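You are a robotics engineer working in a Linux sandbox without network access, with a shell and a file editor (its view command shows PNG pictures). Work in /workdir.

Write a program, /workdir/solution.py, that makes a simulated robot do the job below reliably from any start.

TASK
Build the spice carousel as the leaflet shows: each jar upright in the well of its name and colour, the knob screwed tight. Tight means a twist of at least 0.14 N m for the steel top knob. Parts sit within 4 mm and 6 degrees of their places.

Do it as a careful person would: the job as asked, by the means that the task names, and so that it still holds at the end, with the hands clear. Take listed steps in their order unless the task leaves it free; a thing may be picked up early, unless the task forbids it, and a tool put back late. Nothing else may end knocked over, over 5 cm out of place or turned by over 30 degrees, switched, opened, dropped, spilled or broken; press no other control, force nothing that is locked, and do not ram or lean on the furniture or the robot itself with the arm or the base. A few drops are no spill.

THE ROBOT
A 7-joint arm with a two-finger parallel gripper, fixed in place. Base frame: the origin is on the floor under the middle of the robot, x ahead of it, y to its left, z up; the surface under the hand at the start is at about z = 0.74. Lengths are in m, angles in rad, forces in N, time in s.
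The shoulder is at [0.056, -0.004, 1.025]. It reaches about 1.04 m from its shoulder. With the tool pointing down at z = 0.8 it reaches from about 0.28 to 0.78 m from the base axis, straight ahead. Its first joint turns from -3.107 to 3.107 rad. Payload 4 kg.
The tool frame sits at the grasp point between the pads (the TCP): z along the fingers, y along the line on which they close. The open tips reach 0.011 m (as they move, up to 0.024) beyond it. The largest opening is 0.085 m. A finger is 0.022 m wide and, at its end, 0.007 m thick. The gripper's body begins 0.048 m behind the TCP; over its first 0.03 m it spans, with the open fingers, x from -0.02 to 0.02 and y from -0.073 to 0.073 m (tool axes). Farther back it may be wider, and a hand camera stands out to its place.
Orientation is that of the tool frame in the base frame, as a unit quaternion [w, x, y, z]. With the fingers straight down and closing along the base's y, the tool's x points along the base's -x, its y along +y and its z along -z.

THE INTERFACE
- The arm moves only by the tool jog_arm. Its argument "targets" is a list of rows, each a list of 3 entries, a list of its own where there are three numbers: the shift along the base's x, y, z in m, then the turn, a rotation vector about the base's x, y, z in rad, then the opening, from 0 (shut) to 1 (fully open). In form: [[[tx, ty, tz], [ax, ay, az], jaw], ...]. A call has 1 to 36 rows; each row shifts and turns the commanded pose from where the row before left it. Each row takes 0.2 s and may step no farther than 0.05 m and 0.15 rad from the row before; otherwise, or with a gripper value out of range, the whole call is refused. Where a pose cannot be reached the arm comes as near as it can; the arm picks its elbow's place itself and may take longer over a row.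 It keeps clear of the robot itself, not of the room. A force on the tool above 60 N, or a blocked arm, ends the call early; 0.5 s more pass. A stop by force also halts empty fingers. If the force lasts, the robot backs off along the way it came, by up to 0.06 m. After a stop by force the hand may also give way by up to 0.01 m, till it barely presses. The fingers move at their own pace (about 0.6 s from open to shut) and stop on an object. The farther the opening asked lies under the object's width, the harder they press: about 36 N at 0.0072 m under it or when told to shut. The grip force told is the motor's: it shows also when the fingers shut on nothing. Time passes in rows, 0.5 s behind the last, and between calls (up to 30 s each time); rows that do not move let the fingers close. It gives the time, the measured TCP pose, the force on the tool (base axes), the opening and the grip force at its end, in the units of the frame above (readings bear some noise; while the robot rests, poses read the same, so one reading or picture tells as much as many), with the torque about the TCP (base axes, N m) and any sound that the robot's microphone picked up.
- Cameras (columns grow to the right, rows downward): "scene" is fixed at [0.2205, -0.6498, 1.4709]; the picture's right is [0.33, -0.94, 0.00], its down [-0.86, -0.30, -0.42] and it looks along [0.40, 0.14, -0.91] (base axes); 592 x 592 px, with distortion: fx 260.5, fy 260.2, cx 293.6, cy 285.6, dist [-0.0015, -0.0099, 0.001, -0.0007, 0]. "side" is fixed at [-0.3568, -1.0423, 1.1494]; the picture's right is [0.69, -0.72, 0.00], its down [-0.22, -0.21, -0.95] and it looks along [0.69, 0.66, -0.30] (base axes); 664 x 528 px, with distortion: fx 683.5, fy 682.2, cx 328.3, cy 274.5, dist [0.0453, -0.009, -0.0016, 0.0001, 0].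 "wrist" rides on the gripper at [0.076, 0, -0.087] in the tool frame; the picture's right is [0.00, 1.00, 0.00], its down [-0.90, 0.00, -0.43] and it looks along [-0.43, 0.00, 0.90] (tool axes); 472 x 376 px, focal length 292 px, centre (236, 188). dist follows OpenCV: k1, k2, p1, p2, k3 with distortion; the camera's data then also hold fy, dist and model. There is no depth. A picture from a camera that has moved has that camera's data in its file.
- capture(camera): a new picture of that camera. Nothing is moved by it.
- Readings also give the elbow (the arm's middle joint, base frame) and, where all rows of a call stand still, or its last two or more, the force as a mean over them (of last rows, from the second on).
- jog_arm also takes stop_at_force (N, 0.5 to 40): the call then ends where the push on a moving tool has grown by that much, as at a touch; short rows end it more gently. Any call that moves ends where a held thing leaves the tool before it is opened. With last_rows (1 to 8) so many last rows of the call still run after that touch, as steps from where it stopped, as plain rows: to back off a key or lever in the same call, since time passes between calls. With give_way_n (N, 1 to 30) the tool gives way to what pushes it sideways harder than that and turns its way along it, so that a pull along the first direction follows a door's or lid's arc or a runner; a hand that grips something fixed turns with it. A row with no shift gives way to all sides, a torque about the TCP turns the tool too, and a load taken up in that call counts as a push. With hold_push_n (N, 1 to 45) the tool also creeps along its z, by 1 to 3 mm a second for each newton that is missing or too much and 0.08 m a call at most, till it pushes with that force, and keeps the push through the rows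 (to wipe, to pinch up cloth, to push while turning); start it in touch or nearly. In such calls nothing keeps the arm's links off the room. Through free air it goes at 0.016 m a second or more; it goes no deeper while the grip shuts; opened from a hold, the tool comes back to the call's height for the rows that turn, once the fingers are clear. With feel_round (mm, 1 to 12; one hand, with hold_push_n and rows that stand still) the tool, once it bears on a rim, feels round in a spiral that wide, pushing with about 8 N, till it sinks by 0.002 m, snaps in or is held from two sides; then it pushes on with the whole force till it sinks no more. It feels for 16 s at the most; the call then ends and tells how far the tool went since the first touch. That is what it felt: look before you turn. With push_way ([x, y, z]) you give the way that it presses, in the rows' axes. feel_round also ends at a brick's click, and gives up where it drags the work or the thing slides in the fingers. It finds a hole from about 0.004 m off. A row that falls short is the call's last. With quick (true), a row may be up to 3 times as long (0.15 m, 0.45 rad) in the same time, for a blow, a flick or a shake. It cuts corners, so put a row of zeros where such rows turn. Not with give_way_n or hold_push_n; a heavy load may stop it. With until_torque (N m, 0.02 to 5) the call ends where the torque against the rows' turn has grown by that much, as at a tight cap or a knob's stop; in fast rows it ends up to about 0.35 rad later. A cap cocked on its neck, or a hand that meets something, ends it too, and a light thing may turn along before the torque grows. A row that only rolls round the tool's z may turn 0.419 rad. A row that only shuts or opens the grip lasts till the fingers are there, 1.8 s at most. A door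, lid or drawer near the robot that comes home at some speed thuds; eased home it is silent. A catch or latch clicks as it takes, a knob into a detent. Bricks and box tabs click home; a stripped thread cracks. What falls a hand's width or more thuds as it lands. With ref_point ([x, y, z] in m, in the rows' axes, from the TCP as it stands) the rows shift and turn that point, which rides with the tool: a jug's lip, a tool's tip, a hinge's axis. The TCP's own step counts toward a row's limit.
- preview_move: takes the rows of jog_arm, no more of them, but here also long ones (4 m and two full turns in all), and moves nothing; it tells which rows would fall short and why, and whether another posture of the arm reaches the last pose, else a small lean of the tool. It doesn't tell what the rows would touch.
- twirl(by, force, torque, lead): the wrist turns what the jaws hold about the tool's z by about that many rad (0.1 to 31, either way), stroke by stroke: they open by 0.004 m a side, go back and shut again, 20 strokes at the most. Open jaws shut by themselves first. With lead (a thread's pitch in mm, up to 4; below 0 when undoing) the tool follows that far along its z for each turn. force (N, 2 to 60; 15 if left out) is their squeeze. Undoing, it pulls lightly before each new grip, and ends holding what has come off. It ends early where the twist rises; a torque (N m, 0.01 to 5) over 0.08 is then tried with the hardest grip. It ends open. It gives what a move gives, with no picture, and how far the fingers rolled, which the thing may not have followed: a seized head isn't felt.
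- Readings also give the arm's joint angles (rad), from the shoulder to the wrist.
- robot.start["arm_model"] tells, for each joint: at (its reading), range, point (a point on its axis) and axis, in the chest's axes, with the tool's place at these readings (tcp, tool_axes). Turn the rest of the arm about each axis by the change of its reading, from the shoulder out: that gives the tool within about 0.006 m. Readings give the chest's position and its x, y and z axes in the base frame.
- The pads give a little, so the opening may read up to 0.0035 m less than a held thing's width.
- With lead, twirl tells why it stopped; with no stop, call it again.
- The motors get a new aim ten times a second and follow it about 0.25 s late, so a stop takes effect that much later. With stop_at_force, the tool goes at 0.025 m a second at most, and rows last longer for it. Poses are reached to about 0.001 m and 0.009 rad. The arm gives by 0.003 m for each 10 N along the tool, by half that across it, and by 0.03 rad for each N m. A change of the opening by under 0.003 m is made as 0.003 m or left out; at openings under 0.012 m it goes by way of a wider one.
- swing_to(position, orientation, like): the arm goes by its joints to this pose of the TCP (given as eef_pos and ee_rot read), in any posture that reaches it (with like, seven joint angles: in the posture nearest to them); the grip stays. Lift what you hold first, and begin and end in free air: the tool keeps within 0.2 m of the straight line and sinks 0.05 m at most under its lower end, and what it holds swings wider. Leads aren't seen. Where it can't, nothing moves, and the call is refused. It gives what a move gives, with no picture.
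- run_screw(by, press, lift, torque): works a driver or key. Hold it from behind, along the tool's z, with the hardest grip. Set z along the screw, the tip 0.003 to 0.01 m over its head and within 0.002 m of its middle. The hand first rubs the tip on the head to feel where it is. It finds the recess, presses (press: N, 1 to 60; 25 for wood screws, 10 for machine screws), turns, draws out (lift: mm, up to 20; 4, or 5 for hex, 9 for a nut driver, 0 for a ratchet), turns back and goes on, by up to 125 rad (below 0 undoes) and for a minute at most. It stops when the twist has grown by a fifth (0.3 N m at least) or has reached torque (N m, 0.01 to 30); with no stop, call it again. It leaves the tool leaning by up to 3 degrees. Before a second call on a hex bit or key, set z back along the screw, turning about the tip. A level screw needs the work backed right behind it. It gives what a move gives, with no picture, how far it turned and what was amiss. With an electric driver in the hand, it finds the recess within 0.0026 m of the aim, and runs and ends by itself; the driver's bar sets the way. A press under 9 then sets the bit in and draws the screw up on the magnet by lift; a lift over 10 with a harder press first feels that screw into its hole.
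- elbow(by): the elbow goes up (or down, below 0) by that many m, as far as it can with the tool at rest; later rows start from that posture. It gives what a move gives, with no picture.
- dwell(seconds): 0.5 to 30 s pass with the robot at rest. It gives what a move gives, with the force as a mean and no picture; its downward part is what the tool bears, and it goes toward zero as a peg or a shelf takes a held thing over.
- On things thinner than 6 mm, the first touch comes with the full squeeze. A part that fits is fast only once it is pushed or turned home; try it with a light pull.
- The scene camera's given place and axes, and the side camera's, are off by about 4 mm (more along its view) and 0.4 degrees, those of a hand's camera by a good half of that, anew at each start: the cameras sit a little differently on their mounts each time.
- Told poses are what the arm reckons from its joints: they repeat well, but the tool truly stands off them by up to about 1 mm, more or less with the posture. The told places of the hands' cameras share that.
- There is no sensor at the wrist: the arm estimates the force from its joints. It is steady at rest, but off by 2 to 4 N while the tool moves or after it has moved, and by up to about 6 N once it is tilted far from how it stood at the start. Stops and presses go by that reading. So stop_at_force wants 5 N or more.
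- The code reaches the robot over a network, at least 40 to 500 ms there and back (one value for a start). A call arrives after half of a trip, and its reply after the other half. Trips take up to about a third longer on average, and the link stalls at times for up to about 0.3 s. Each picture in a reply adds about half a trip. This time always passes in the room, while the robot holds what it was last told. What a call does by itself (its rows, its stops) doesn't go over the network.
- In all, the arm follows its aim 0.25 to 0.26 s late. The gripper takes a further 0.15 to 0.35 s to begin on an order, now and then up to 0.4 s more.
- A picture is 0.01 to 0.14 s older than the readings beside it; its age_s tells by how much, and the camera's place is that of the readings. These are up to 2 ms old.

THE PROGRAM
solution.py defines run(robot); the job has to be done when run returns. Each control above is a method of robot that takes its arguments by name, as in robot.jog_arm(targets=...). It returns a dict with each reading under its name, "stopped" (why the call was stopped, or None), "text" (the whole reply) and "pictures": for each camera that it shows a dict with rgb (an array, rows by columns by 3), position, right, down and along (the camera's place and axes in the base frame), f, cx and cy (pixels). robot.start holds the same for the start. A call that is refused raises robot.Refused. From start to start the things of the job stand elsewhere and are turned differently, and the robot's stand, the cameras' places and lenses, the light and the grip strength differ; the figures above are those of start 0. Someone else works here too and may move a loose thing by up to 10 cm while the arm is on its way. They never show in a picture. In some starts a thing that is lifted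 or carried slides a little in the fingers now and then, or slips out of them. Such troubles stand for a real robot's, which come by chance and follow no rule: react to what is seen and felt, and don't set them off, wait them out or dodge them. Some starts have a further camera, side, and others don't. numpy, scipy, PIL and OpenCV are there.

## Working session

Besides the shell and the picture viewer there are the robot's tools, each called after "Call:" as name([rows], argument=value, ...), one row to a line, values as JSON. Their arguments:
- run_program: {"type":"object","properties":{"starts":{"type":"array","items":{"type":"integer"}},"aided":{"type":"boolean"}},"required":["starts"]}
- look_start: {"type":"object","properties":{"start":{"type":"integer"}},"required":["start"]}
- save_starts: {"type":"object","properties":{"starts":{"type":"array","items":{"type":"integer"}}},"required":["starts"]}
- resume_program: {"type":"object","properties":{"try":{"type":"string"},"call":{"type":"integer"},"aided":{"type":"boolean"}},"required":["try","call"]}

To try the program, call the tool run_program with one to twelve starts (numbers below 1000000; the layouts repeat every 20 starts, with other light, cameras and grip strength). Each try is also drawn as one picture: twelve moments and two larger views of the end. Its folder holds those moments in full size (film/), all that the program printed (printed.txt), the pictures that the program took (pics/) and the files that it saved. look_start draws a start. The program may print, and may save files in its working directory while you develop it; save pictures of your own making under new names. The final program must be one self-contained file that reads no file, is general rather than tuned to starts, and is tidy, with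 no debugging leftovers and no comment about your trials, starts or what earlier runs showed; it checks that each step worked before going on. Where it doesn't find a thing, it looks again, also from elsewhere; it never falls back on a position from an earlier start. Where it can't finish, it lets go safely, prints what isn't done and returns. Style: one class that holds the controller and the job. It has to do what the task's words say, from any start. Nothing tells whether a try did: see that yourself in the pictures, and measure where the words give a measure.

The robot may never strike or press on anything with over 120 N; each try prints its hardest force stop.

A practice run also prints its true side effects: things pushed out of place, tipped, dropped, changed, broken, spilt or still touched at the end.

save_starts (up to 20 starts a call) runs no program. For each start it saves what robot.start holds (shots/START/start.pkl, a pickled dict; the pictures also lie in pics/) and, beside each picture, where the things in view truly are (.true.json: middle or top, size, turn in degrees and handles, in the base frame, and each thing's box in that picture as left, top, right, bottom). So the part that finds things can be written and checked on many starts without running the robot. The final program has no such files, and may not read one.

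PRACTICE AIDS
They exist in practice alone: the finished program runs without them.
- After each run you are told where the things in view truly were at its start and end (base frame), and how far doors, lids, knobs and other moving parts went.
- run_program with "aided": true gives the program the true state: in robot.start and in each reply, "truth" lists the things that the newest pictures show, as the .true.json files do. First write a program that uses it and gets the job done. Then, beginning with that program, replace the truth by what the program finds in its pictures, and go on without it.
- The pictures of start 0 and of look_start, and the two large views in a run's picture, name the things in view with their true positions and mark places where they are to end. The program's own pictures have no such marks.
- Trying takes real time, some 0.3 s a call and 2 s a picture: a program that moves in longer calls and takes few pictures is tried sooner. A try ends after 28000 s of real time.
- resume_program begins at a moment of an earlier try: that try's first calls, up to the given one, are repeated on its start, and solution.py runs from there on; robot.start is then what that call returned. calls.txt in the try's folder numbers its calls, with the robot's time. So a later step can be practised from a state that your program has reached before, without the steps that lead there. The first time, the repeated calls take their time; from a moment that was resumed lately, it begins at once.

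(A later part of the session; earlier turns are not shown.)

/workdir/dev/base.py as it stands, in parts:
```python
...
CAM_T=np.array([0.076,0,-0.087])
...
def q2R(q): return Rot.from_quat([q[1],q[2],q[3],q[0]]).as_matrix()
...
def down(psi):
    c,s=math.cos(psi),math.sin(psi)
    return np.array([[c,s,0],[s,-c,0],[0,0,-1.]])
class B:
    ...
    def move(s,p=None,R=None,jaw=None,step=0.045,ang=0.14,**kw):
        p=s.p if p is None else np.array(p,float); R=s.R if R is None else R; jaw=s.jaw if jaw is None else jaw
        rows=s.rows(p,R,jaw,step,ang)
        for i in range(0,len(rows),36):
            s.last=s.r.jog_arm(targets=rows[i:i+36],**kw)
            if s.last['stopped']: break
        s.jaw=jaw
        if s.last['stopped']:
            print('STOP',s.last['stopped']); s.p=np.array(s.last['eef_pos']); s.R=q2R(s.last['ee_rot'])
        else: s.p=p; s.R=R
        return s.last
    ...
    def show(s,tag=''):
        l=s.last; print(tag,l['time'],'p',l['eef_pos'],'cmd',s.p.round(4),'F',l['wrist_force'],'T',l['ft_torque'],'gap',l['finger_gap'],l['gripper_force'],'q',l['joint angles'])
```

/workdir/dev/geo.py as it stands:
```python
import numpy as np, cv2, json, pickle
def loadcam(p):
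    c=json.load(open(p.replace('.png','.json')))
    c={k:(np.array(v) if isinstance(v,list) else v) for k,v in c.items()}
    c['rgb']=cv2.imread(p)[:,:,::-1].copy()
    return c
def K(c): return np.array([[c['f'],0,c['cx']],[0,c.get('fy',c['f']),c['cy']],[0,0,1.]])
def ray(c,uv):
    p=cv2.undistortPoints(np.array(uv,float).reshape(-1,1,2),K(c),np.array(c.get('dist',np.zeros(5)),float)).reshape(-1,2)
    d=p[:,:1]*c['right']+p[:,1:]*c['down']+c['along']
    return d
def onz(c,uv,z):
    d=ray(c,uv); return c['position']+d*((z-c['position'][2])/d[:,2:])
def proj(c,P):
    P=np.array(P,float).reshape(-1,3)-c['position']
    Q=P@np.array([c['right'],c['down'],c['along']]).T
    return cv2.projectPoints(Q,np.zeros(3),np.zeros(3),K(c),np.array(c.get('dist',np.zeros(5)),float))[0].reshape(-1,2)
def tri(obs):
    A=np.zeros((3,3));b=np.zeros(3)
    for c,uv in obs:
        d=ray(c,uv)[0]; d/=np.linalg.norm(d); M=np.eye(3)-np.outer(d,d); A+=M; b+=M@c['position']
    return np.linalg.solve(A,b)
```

View /workdir/v/a.png

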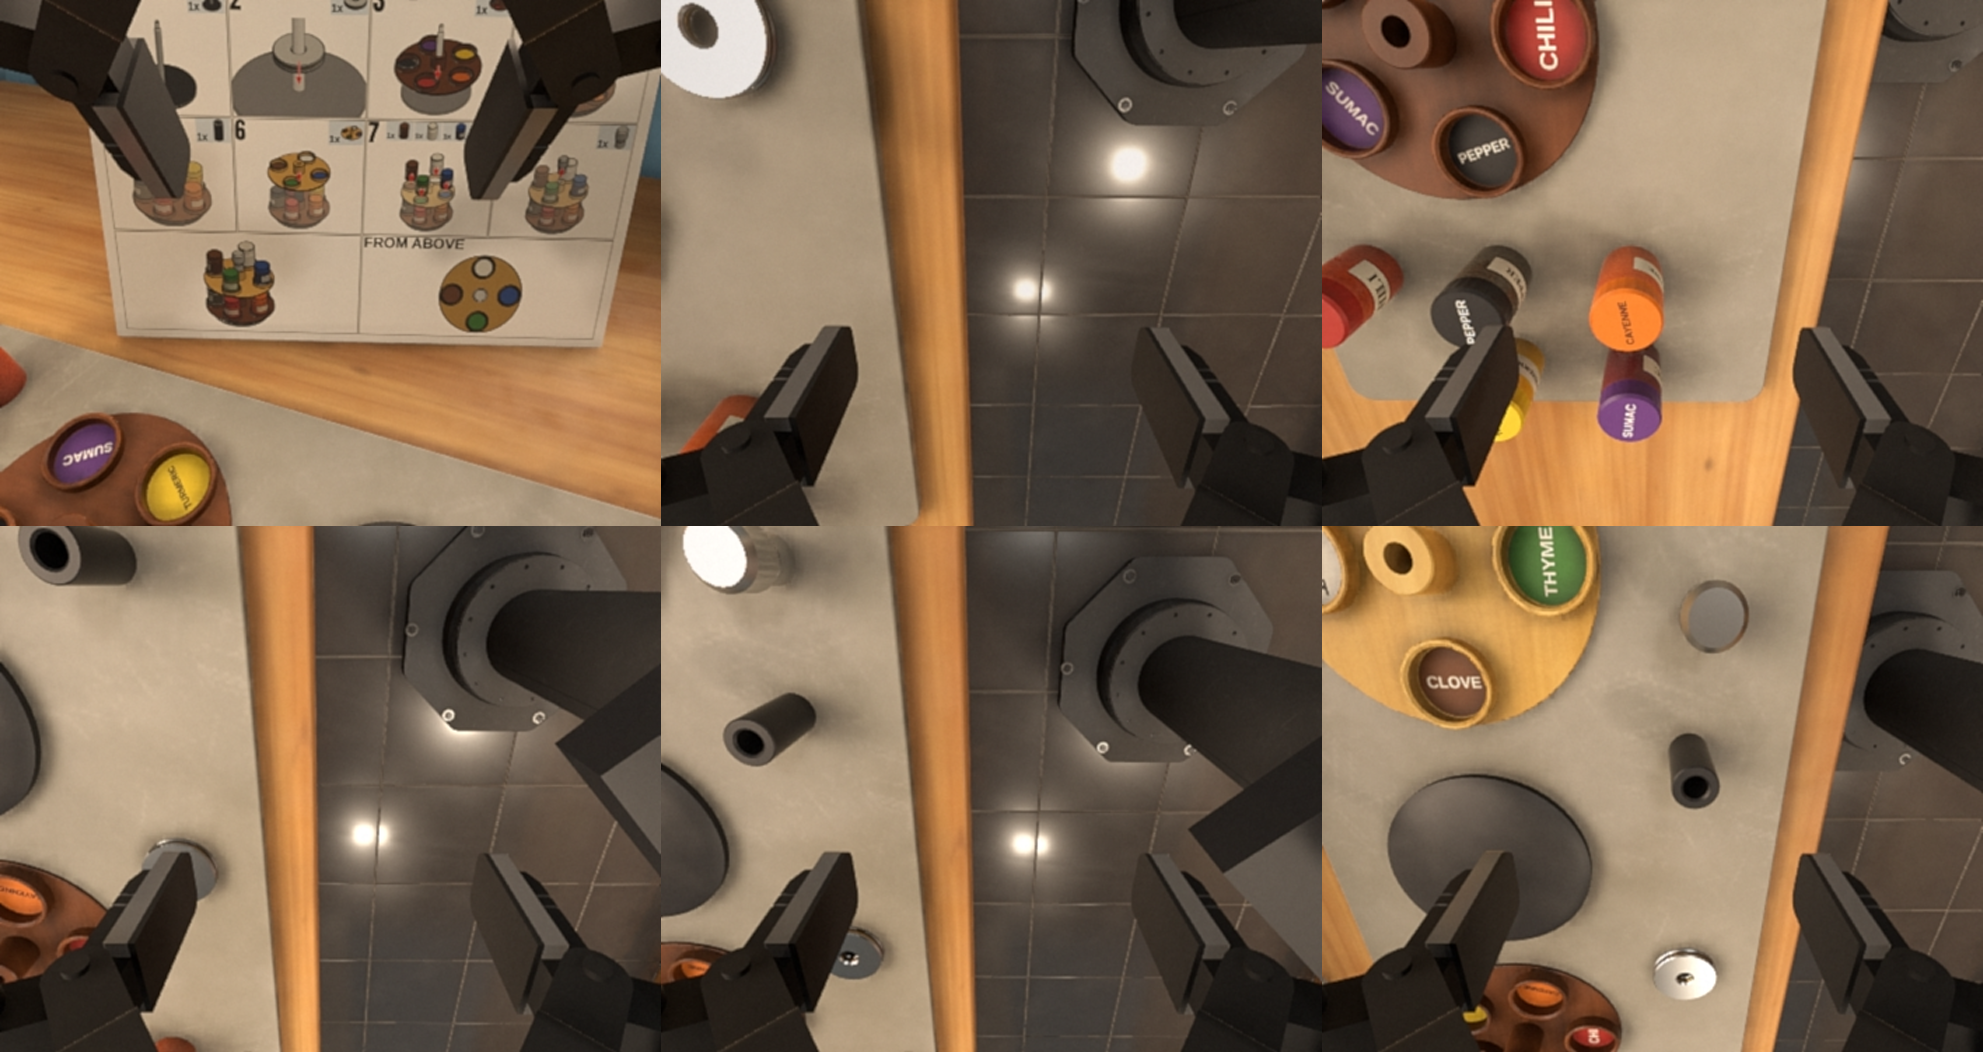

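```bash
cd /workdir && python3 - <<'E'
s=open('dev/base.py').read()
s=s.replace("""        if s.last['stopped']:
            print('STOP',s.last['stopped']); s.p=np.array(s.last['eef_pos']); s.R=q2R(s.last['ee_rot'])
        else: s.p=p; s.R=R
""","""        if s.last['stopped']: print('STOP',s.last['stopped'])
        s.p=np.array(s.last['eef_pos']); s.R=q2R(s.last['ee_rot'])
        if np.linalg.norm(s.p-p)>0.003 and not s.last['stopped']: print('SHORT',p,s.p)
""")
s+='''
def pose(psi,lean=0):
    """lean>0: the body leans toward the camera side"""
    return down(psi)@Rot.from_rotvec([0,-lean,0]).as_matrix()
def yaw_to(b,p,psi,lean=0,jaw=None):
    cur=math.atan2(b.R[0,1],-b.R[1,1]); q=b.last['joint angles']
    cur+=2*math.pi*round((q[0]+q[6]-cur)/(2*math.pi))
    l0=math.asin(np.clip(b.R[2,0]*-1,-1,1))
    p=np.array(p,float); n=max(1,int(math.ceil(max(np.linalg.norm(p-b.p)/0.045,math.hypot(psi-cur,lean-l0)/0.13))))
    jaw=b.jaw if jaw is None else jaw; b.jaw=jaw
    rows=[];R=b.R
    for i in range(1,n+1):
        Rn=pose(cur+(psi-cur)*i/n,l0+(lean-l0)*i/n); rows.append([((p-b.p)/n).tolist(),Rot.from_matrix(Rn@R.T).as_rotvec().tolist(),jaw]); R=Rn
    for i in range(0,n,36):
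        b.last=b.r.jog_arm(targets=rows[i:i+36])
        if b.last['stopped']: print('STOP',b.last['stopped']); break
    b.p=np.array(b.last['eef_pos']); b.R=q2R(b.last['ee_rot'])
    if np.linalg.norm(b.p-p)>0.003: print('SHORT',p,b.p)
'''
open('dev/base.py','w').write(s)
E
cat > dev/e2.py <<'E'
def run(robot):
    b=B(robot)
    print(pose(0,0.3).round(2))
    for name,tgt,h,yaws in [('bearing',(0.415,-0.284,0.761),0.125,[-2.4,-0.8,0.8]),('walnut',(0.569,-0.328,0.784),0.2,[-2.4,-0.8,0.8]),('spacer',(0.281,-0.425,0.804),0.125,[-2.4,0.8]),('knob',(0.221,-0.478,0.8),0.125,[-2.4,0.8]),('bamboo',(0.303,-0.594,0.784),0.2,[-2.4,-0.8,0.8]),('post',(0.436,-0.461,0.905),0.125,[-2.4,-0.8,0.8]),('jar',(0.595,-0.161,0.81),0.125,[-2.4,0.8])]:
        for psi in yaws:
            R=down(psi); t=np.array(tgt); c=t+np.array([math.cos(psi)*0.25*h,math.sin(psi)*0.25*h,h]); p=c-R@CAM_T
            b.move([b.p[0],b.p[1],0.95]); yaw_to(b,[p[0],p[1],0.95],psi); b.move(p); b.show(name)
            robot.capture(camera='wrist')
    b.move([b.p[0],b.p[1],1.0])
    # low side views of the post and parts
    yaw_to(b,[0.33,-0.35,0.95],-3.6,0.0)
    yaw_to(b,[0.37,-0.385,0.88],-3.6,0.9); b.show('side'); robot.capture(camera='wrist')
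    yaw_to(b,[0.37,-0.385,0.82],-3.6,0.7); b.show('side'); robot.capture(camera='wrist')
    yaw_to(b,[0.33,-0.35,1.0],-3.6,0.0)
    # the gripper in front of the side camera
    a=math.atan2(0.658,0.69)
    for psi,jaw in [(a-math.pi/2,1.0),(a-math.pi,1.0),(a-math.pi,0.6),(a-math.pi,0.35),(a-math.pi,0.0)]:
        yaw_to(b,[0.06,-0.645,0.87] if b.p[1]<-0.6 else [0.06,-0.645,0.95],psi,0,jaw); b.move([0.06,-0.645,0.87]); b.move(); b.show('grip'); robot.capture(camera='side'); robot.capture(camera='wrist')
E
cat dev/base.py dev/e2.py > solution.py
```

```text
(no output)
```

Call:
run_program(starts=[0])

```text
start 0: the program ran to its end; ended at 203 s after 104 calls; force stops 0; side effects: none; picture: runs/003_start0/film.png
truly, at the start (base frame, m): carousel base middle [0.436, -0.461, 0.829], turned -135.0 degrees; steel bearing middle [0.415, -0.284, 0.756], turned -135.0 degrees; chili jar middle [0.715, -0.281, 0.781], turned -149.0 degrees; cayenne jar middle [0.595, -0.161, 0.781], turned -126.0 degrees; turmeric jar middle [0.706, -0.17, 0.781], turned -115.0 degrees; sumac jar middle [0.646, -0.11, 0.781], turned -141.0 degrees; pepper jar middle [0.655, -0.221, 0.781], turned -132.0 degrees; walnut tier middle [0.569, -0.328, 0.768], turned -135.0 degrees; thyme jar middle [0.196, -0.679, 0.781], turned -149.0 degrees; juniper jar middle [0.085, -0.67, 0.781], turned -126.0 degrees; salt jar middle [0.145, -0.73, 0.781], turned -115.0 degrees; clove jar middle [0.136, -0.619, 0.781], turned -141.0 degrees; bamboo tier middle [0.303, -0.594, 0.768], turned -135.0 degrees; black spacer middle [0.281, -0.425, 0.778], turned -135.0 degrees; steel top knob middle [0.221, -0.478, 0.776], turned -135.0 degrees; wide grey board middle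 [0.408, -0.433, 0.746], turned -135.0 degrees
truly, at the end (base frame, m): carousel base middle [0.436, -0.461, 0.829], turned -135.0 degrees; steel bearing middle [0.415, -0.284, 0.756], turned -135.0 degrees; chili jar middle [0.715, -0.281, 0.781], turned -149.0 degrees; cayenne jar middle [0.595, -0.161, 0.781], turned -126.0 degrees; turmeric jar middle [0.706, -0.17, 0.781], turned -115.0 degrees; sumac jar middle [0.646, -0.11, 0.781], turned -141.0 degrees; pepper jar middle [0.655, -0.221, 0.781], turned -132.0 degrees; walnut tier middle [0.569, -0.328, 0.768], turned -135.0 degrees; thyme jar middle [0.196, -0.679, 0.781], turned -149.0 degrees; juniper jar middle [0.085, -0.67, 0.781], turned -126.0 degrees; salt jar middle [0.145, -0.73, 0.781], turned -115.0 degrees; clove jar middle [0.136, -0.619, 0.781], turned -141.0 degrees; bamboo tier middle [0.303, -0.594, 0.768], turned -135.0 degrees; black spacer middle [0.281, -0.425, 0.778], turned -135.0 degrees; steel top knob middle [0.221, -0.478, 0.776], turned -135.0 degrees; wide grey board middle [0.408, -0.433, 0.746], turned -135.0 degrees
0.4 p [0.2842, -0.5758, 0.8967] cmd [ 0.2842 -0.5758  0.8967] F [2.3, 1.4, 0.4] T [-0.28, 0.22, 0.06] gap 0.0852 0.1 q [-1.36, 0.895, -0.386, 1.002, 0.312, 1.299, 0.223]
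bamboo 107.5 p [0.2851, -0.6128, 0.8975] cmd [ 0.2851 -0.6128  0.8975] F [1.7, -1.2, -0.1] T [0.03, 0.25, -0.01] gap 0.0852 0.1 q [-1.421, 1.031, -0.639, 0.791, 0.545, 1.442, 1.778]
post 116.5 p [0.4696, -0.4299, 0.9426] cmd [ 0.4696 -0.4299  0.9426] F [2.1, 1.4, -0.3] T [-0.29, 0.28, -0.03] gap 0.0852 0.2 q [-0.826, 0.756, -0.024, 1.072, 0.014, 1.311, -1.595]
post 123.2 p [0.4042, -0.4289, 0.9428] cmd [ 0.4042 -0.4289  0.9428] F [0.5, -0.2, 0.5] T [-0.14, 0.09, 0.02] gap 0.0852 0.1 q [-1.115, 0.688, -0.417, 1.264, 0.279, 1.243, -0.105]
post 129.7 p [0.4049, -0.4927, 0.943] cmd [ 0.4049 -0.4927  0.943 ] F [2.5, -0.8, -0.6] T [0.08, 0.33, -0.05] gap 0.0852 0.1 q [-1.257, 0.885, -0.735, 1.005, 0.552, 1.426, 1.449]
jar 139.1 p [0.6277, -0.1307, 0.8478] cmd [ 0.6277 -0.1307  0.8478] F [1.8, -0.8, 0.5] T [0.04, 0.19, -0.04] gap 0.0852 0.0 q [-0.236, 0.822, -0.016, 1.262, 0.016, 1.058, -2.182]
jar 149.0 p [0.5636, -0.1931, 0.8483] cmd [ 0.5636 -0.1931  0.8483] F [0.7, 1.2, 1.0] T [-0.29, 0.07, 0.11] gap 0.0852 0.1 q [-0.763, 0.867, -0.742, 1.426, 0.618, 1.089, 0.703]
side 162.4 p [0.3701, -0.3851, 0.8794] cmd [ 0.3701 -0.3851  0.8794] F [1.2, -0.3, -0.7] T [-0.06, -0.14, 0.11] gap 0.0852 0.1 q [-2.028, 1.037, -1.227, 2.334, -0.539, -0.492, -1.604]
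side 164.3 p [0.3704, -0.3848, 0.8199] cmd [ 0.3704 -0.3848  0.8199] F [1.5, -0.6, -0.5] T [-0.04, 0.03, 0.06] gap 0.0852 0.1 q [-1.84, 0.969, -1.021, 2.25, -0.689, -0.422, -1.56]
grip 178.5 p [0.0595, -0.645, 0.8689] cmd [ 0.0595 -0.645   0.8689] F [-0.2, 0.1, -1.6] T [-0.15, 0.06, 0.04] gap 0.0852 0.0 q [-1.587, 0.956, -0.037, 0.901, 0.035, 1.285, 0.745]
grip 186.0 p [0.06, -0.645, 0.8699] cmd [ 0.06   -0.645   0.8699] F [1.6, 1.2, -1.1] T [-0.28, 0.36, -0.14] gap 0.0852 0.0 q [-1.461, 0.958, 0.298, 0.915, -0.258, 1.299, -0.667]
grip 191.2 p [0.0601, -0.6451, 0.8699] cmd [ 0.0601 -0.6451  0.8699] F [2.7, 0.4, -0.4] T [-0.18, 0.5, -0.13] gap 0.0513 0.0 q [-1.454, 0.963, 0.307, 0.904, -0.253, 1.309, -0.682]
grip 196.4 p [0.0601, -0.645, 0.8699] cmd [ 0.0601 -0.645   0.8699] F [3.1, 0.3, 0.0] T [-0.17, 0.54, -0.12] gap 0.03 0.1 q [-1.454, 0.956, 0.305, 0.92, -0.255, 1.292, -0.679]
grip 201.7 p [0.06, -0.645, 0.8699] cmd [ 0.06   -0.645   0.8699] F [4.0, -0.6, 0.3] T [-0.04, 0.65, -0.13] gap 0.0 27.5 q [-1.459, 0.958, 0.302, 0.915, -0.26, 1.299, -0.674]
```

```bash
cd /workdir && cat > dev/sheet.py <<'E'
import cv2,numpy as np
def sheet(ims,cols,out='v/a.png',scale=1.0):
    ims=[cv2.resize(i,None,fx=scale,fy=scale,interpolation=cv2.INTER_CUBIC if scale>=1 else cv2.INTER_AREA) for i in ims]
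    h=max(i.shape[0] for i in ims); w=max(i.shape[1] for i in ims)
    ims=[cv2.copyMakeBorder(i,0,h-i.shape[0],0,w-i.shape[1],0) for i in ims]
    while len(ims)%cols: ims.append(np.zeros_like(ims[0]))
    cv2.imwrite(out,np.vstack([np.hstack(ims[i:i+cols]) for i in range(0,len(ims),cols)]))
E
python3 -c "
import sys; sys.path.insert(0,'dev')
from sheet import *
import glob
f=sorted(glob.glob('runs/003_start0/pics/*wrist.png'))[1:]; print(f)
ims=[cv2.imread(x) for x in f]
sheet([ims[i][20:280,90:382] for i in [0,1,3,6,8,9,10,13,14,16]]+[ims[18][0:260,90:382],ims[19][0:260,90:382]],4,scale=1.6)
f=sorted(glob.glob('runs/003_start0/pics/*side.png'))[1:]; print(f)
sheet([cv2.imread(x)[0:440,180:500] for x in f[:1]+f[1:3]+f[4:]],4,'v/b.png',1.4)
"
```

```text
['runs/003_start0/pics/005_wrist.png', 'runs/003_start0/pics/010_wrist.png', 'runs/003_start0/pics/015_wrist.png', 'runs/003_start0/pics/020_wrist.png', 'runs/003_start0/pics/025_wrist.png', 'runs/003_start0/pics/030_wrist.png', 'runs/003_start0/pics/035_wrist.png', 'runs/003_start0/pics/040_wrist.png', 'runs/003_start0/pics/045_wrist.png', 'runs/003_start0/pics/050_wrist.png', 'runs/003_start0/pics/055_wrist.png', 'runs/003_start0/pics/060_wrist.png', 'runs/003_start0/pics/065_wrist.png', 'runs/003_start0/pics/070_wrist.png', 'runs/003_start0/pics/075_wrist.png', 'runs/003_start0/pics/080_wrist.png', 'runs/003_start0/pics/085_wrist.png', 'runs/003_start0/pics/090_wrist.png', 'runs/003_start0/pics/095_wrist.png', 'runs/003_start0/pics/097_wrist.png', 'runs/003_start0/pics/105_wrist.png', 'runs/003_start0/pics/110_wrist.png', 'runs/003_start0/pics/116_wrist.png', 'runs/003_start0/pics/121_wrist.png', 'runs/003_start0/pics/127_wrist.png']
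['runs/003_start0/pics/104_side.png', 'runs/003_start0/pics/109_side.png', 'runs/003_start0/pics/115_side.png', 'runs/003_start0/pics/120_side.png', 'runs/003_start0/pics/126_side.png']
```

View /workdir/v/a.png

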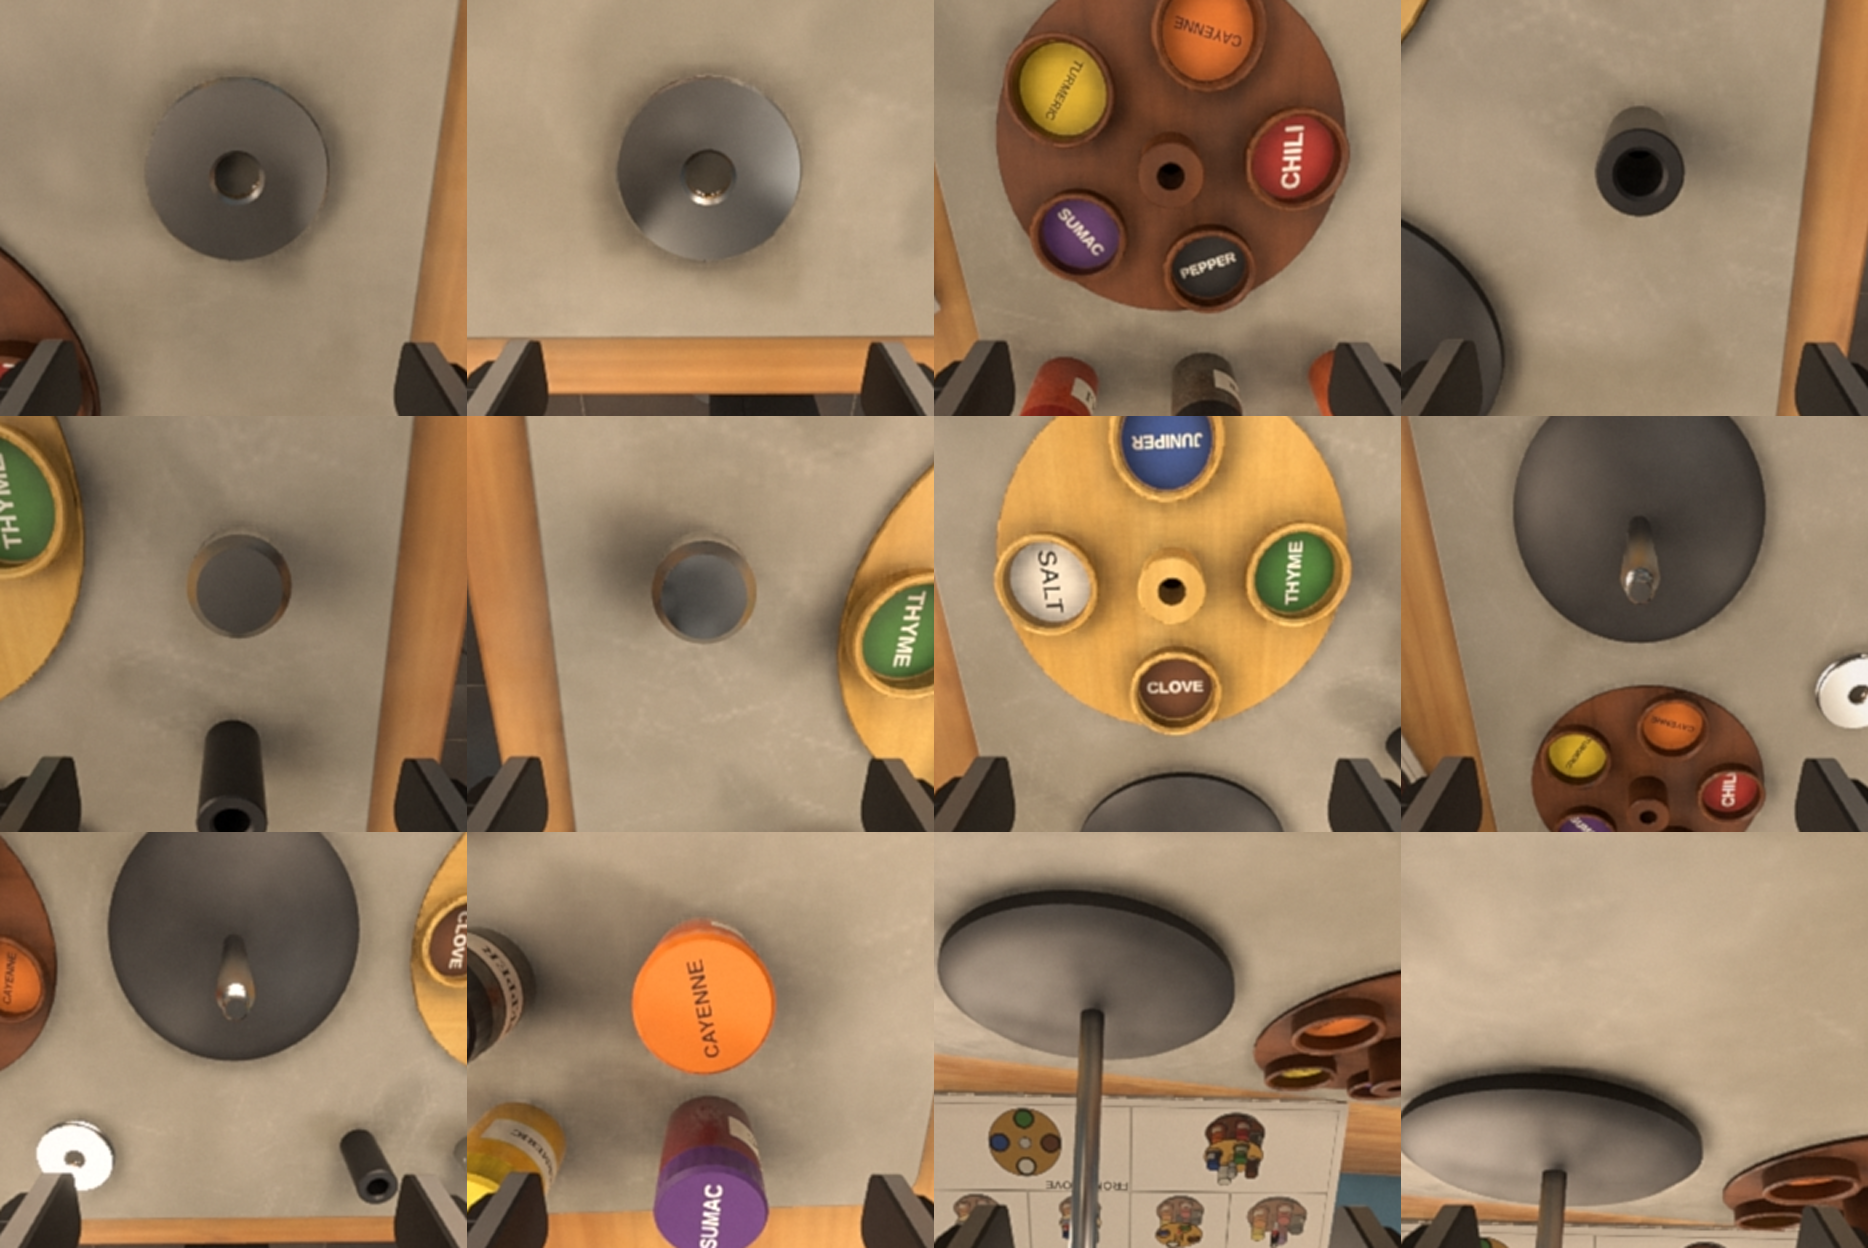

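View /workdir/v/b.png

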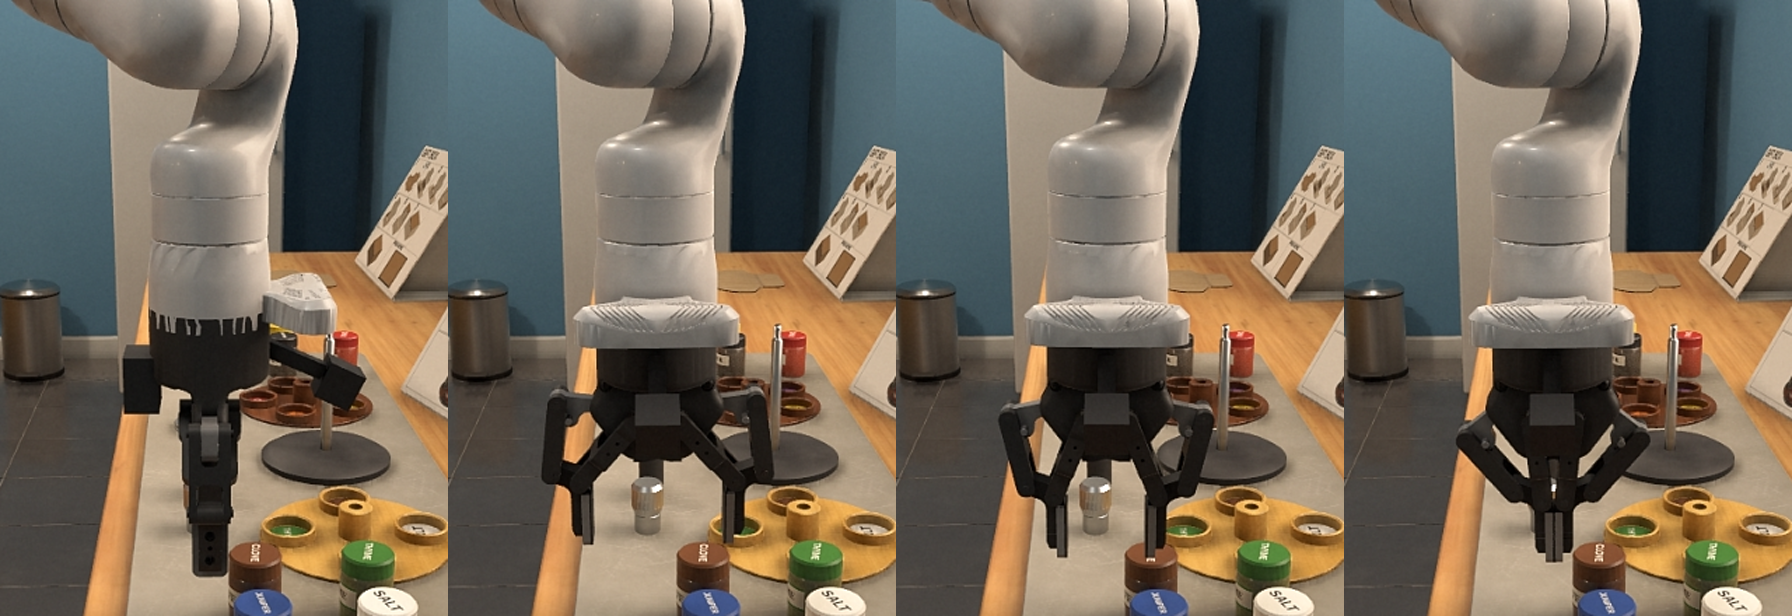

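```bash
cd /workdir && cat >> dev/geo.py <<'E'
def plane(c,o,ex,ey,xr,yr,res):
    xs=np.arange(xr[0],xr[1],res); ys=np.arange(yr[0],yr[1],res)
    X,Y=np.meshgrid(xs,ys); P=np.array(o)+X[...,None]*np.array(ex)+Y[...,None]*np.array(ey)
    uv=proj(c,P).reshape(*X.shape,2).astype(np.float32)
    return cv2.remap(c['rgb'],uv[...,0],uv[...,1],cv2.INTER_CUBIC)[:,:,::-1].copy()
def grid(im,xr,yr,res,step=0.01,lab=2):
    o=im.copy()
    for k in range(int(np.ceil(xr[0]/step)),int(xr[1]/step)+1):
        x=int(round((k*step-xr[0])/res)); cv2.line(o,(x,0),(x,im.shape[0]),(0,255,255) if k%lab==0 else (255,255,0),1)
    for k in range(int(np.ceil(yr[0]/step)),int(yr[1]/step)+1):
        y=int(round((k*step-yr[0])/res)); cv2.line(o,(0,y),(im.shape[1],y),(0,255,255) if k%lab==0 else (255,255,0),1)
    im=cv2.addWeighted(im,0.75,o,0.25,0)
    for k in range(int(np.ceil(xr[0]/step)),int(xr[1]/step)+1):
        if k%lab==0: cv2.putText(im,str(int(round(k*step*1000))),(int((k*step-xr[0])/res)-8,12),0,0.4,(0,255,0),1)
    for k in range(int(np.ceil(yr[0]/step)),int(yr[1]/step)+1):
        if k%lab==0: cv2.putText(im,str(int(round(k*step*1000))),(0,int((k*step-yr[0])/res)+4),0,0.4,(0,255,0),1)
    return im
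E
python3 -c "
import sys; sys.path.insert(0,'dev')
from sheet import *; from geo import *; from base import *
a=math.atan2(0.658,0.69); ims=[]
for f,psi,ax in [(104,a-math.pi/2,0),(115,a-math.pi,1),(120,a-math.pi,1)]:
    c=loadcam(f'runs/003_start0/pics/{f}_side.png'); R=down(psi)
    c['rgb']=(255*(c['rgb']/255.)**0.55).astype(np.uint8)
    xr=(-0.075,0.11) if ax==0 else (-0.08,0.08); yr=(-0.2,0.04)
    ims.append(grid(plane(c,[0.06,-0.645,0.8699],R[:,ax],R[:,2],xr,yr,0.0003),xr,yr,0.0003))
cv2.imwrite('v/a.png',np.hstack(ims))
"
```

```text
(no output)
```

View /workdir/v/a.png

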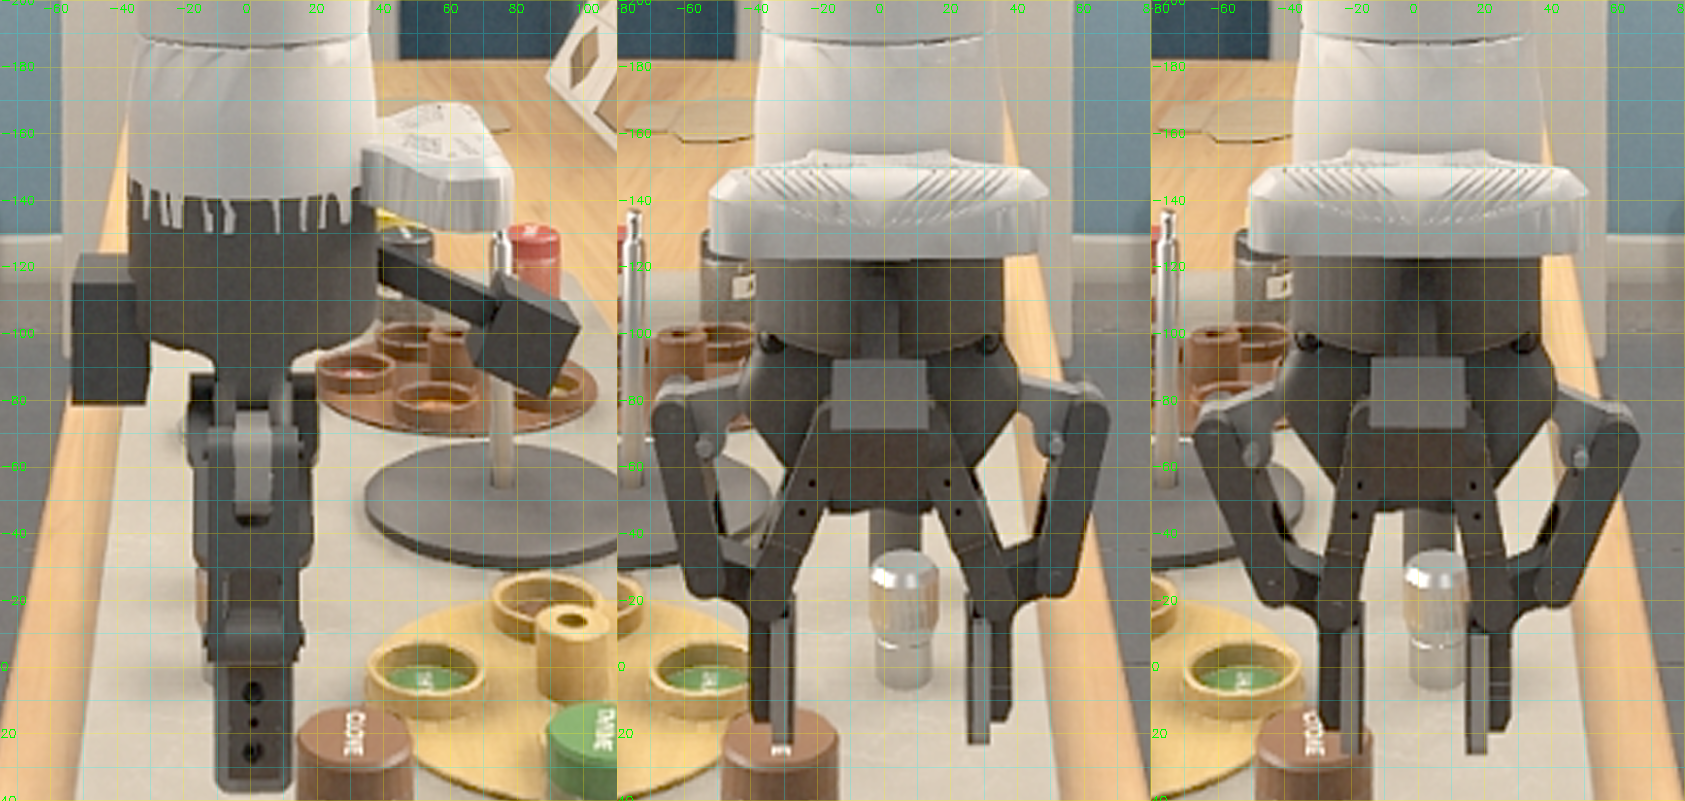

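```bash
cd /workdir && python3 -c "
import sys; sys.path.insert(0,'dev')
from sheet import *; from geo import *; from base import *
ims=[]
def top(f,c0,z,h,res):
    c=loadcam(f'runs/003_start0/pics/{f:03d}_wrist.png'); c['rgb']=(255*(c['rgb']/255.)**0.7).astype(np.uint8)
    xr=yr=(-h,h); return grid(plane(c,[c0[0],c0[1],z],[1,0,0],[0,-1,0],xr,yr,res),xr,yr,res,0.005 if h<0.04 else 0.01)
ims=[top(5,(0.415,-0.284),0.761,0.03,0.000125),top(35,(0.281,-0.425),0.804,0.03,0.000125),top(45,(0.221,-0.478),0.8,0.03,0.000125),top(70,(0.436,-0.461),0.905,0.03,0.000125)]
ims2=[top(20,(0.569,-0.328),0.770,0.096,0.0004),top(55,(0.303,-0.594),0.770,0.096,0.0004)]
c=loadcam('runs/003_start0/pics/115_side.png'); 
def side(c,c0,xr,yr,res):
    d=np.array([c0[0],c0[1],0])-c['position']; d[2]=0; d/=np.linalg.norm(d)
    return grid(plane(c,[c0[0],c0[1],0.752],[d[1],-d[0],0],[0,0,-1],xr,yr,res),xr,yr,res,0.005)
ims2+= [side(c,(0.221,-0.478),(-0.03,0.03),(-0.055,0.005),0.000125),side(c,(0.436,-0.461),(-0.03,0.03),(-0.165,-0.105),0.000125)]
sheet(ims+ims2,4)
"
```

```text
(no output)
```

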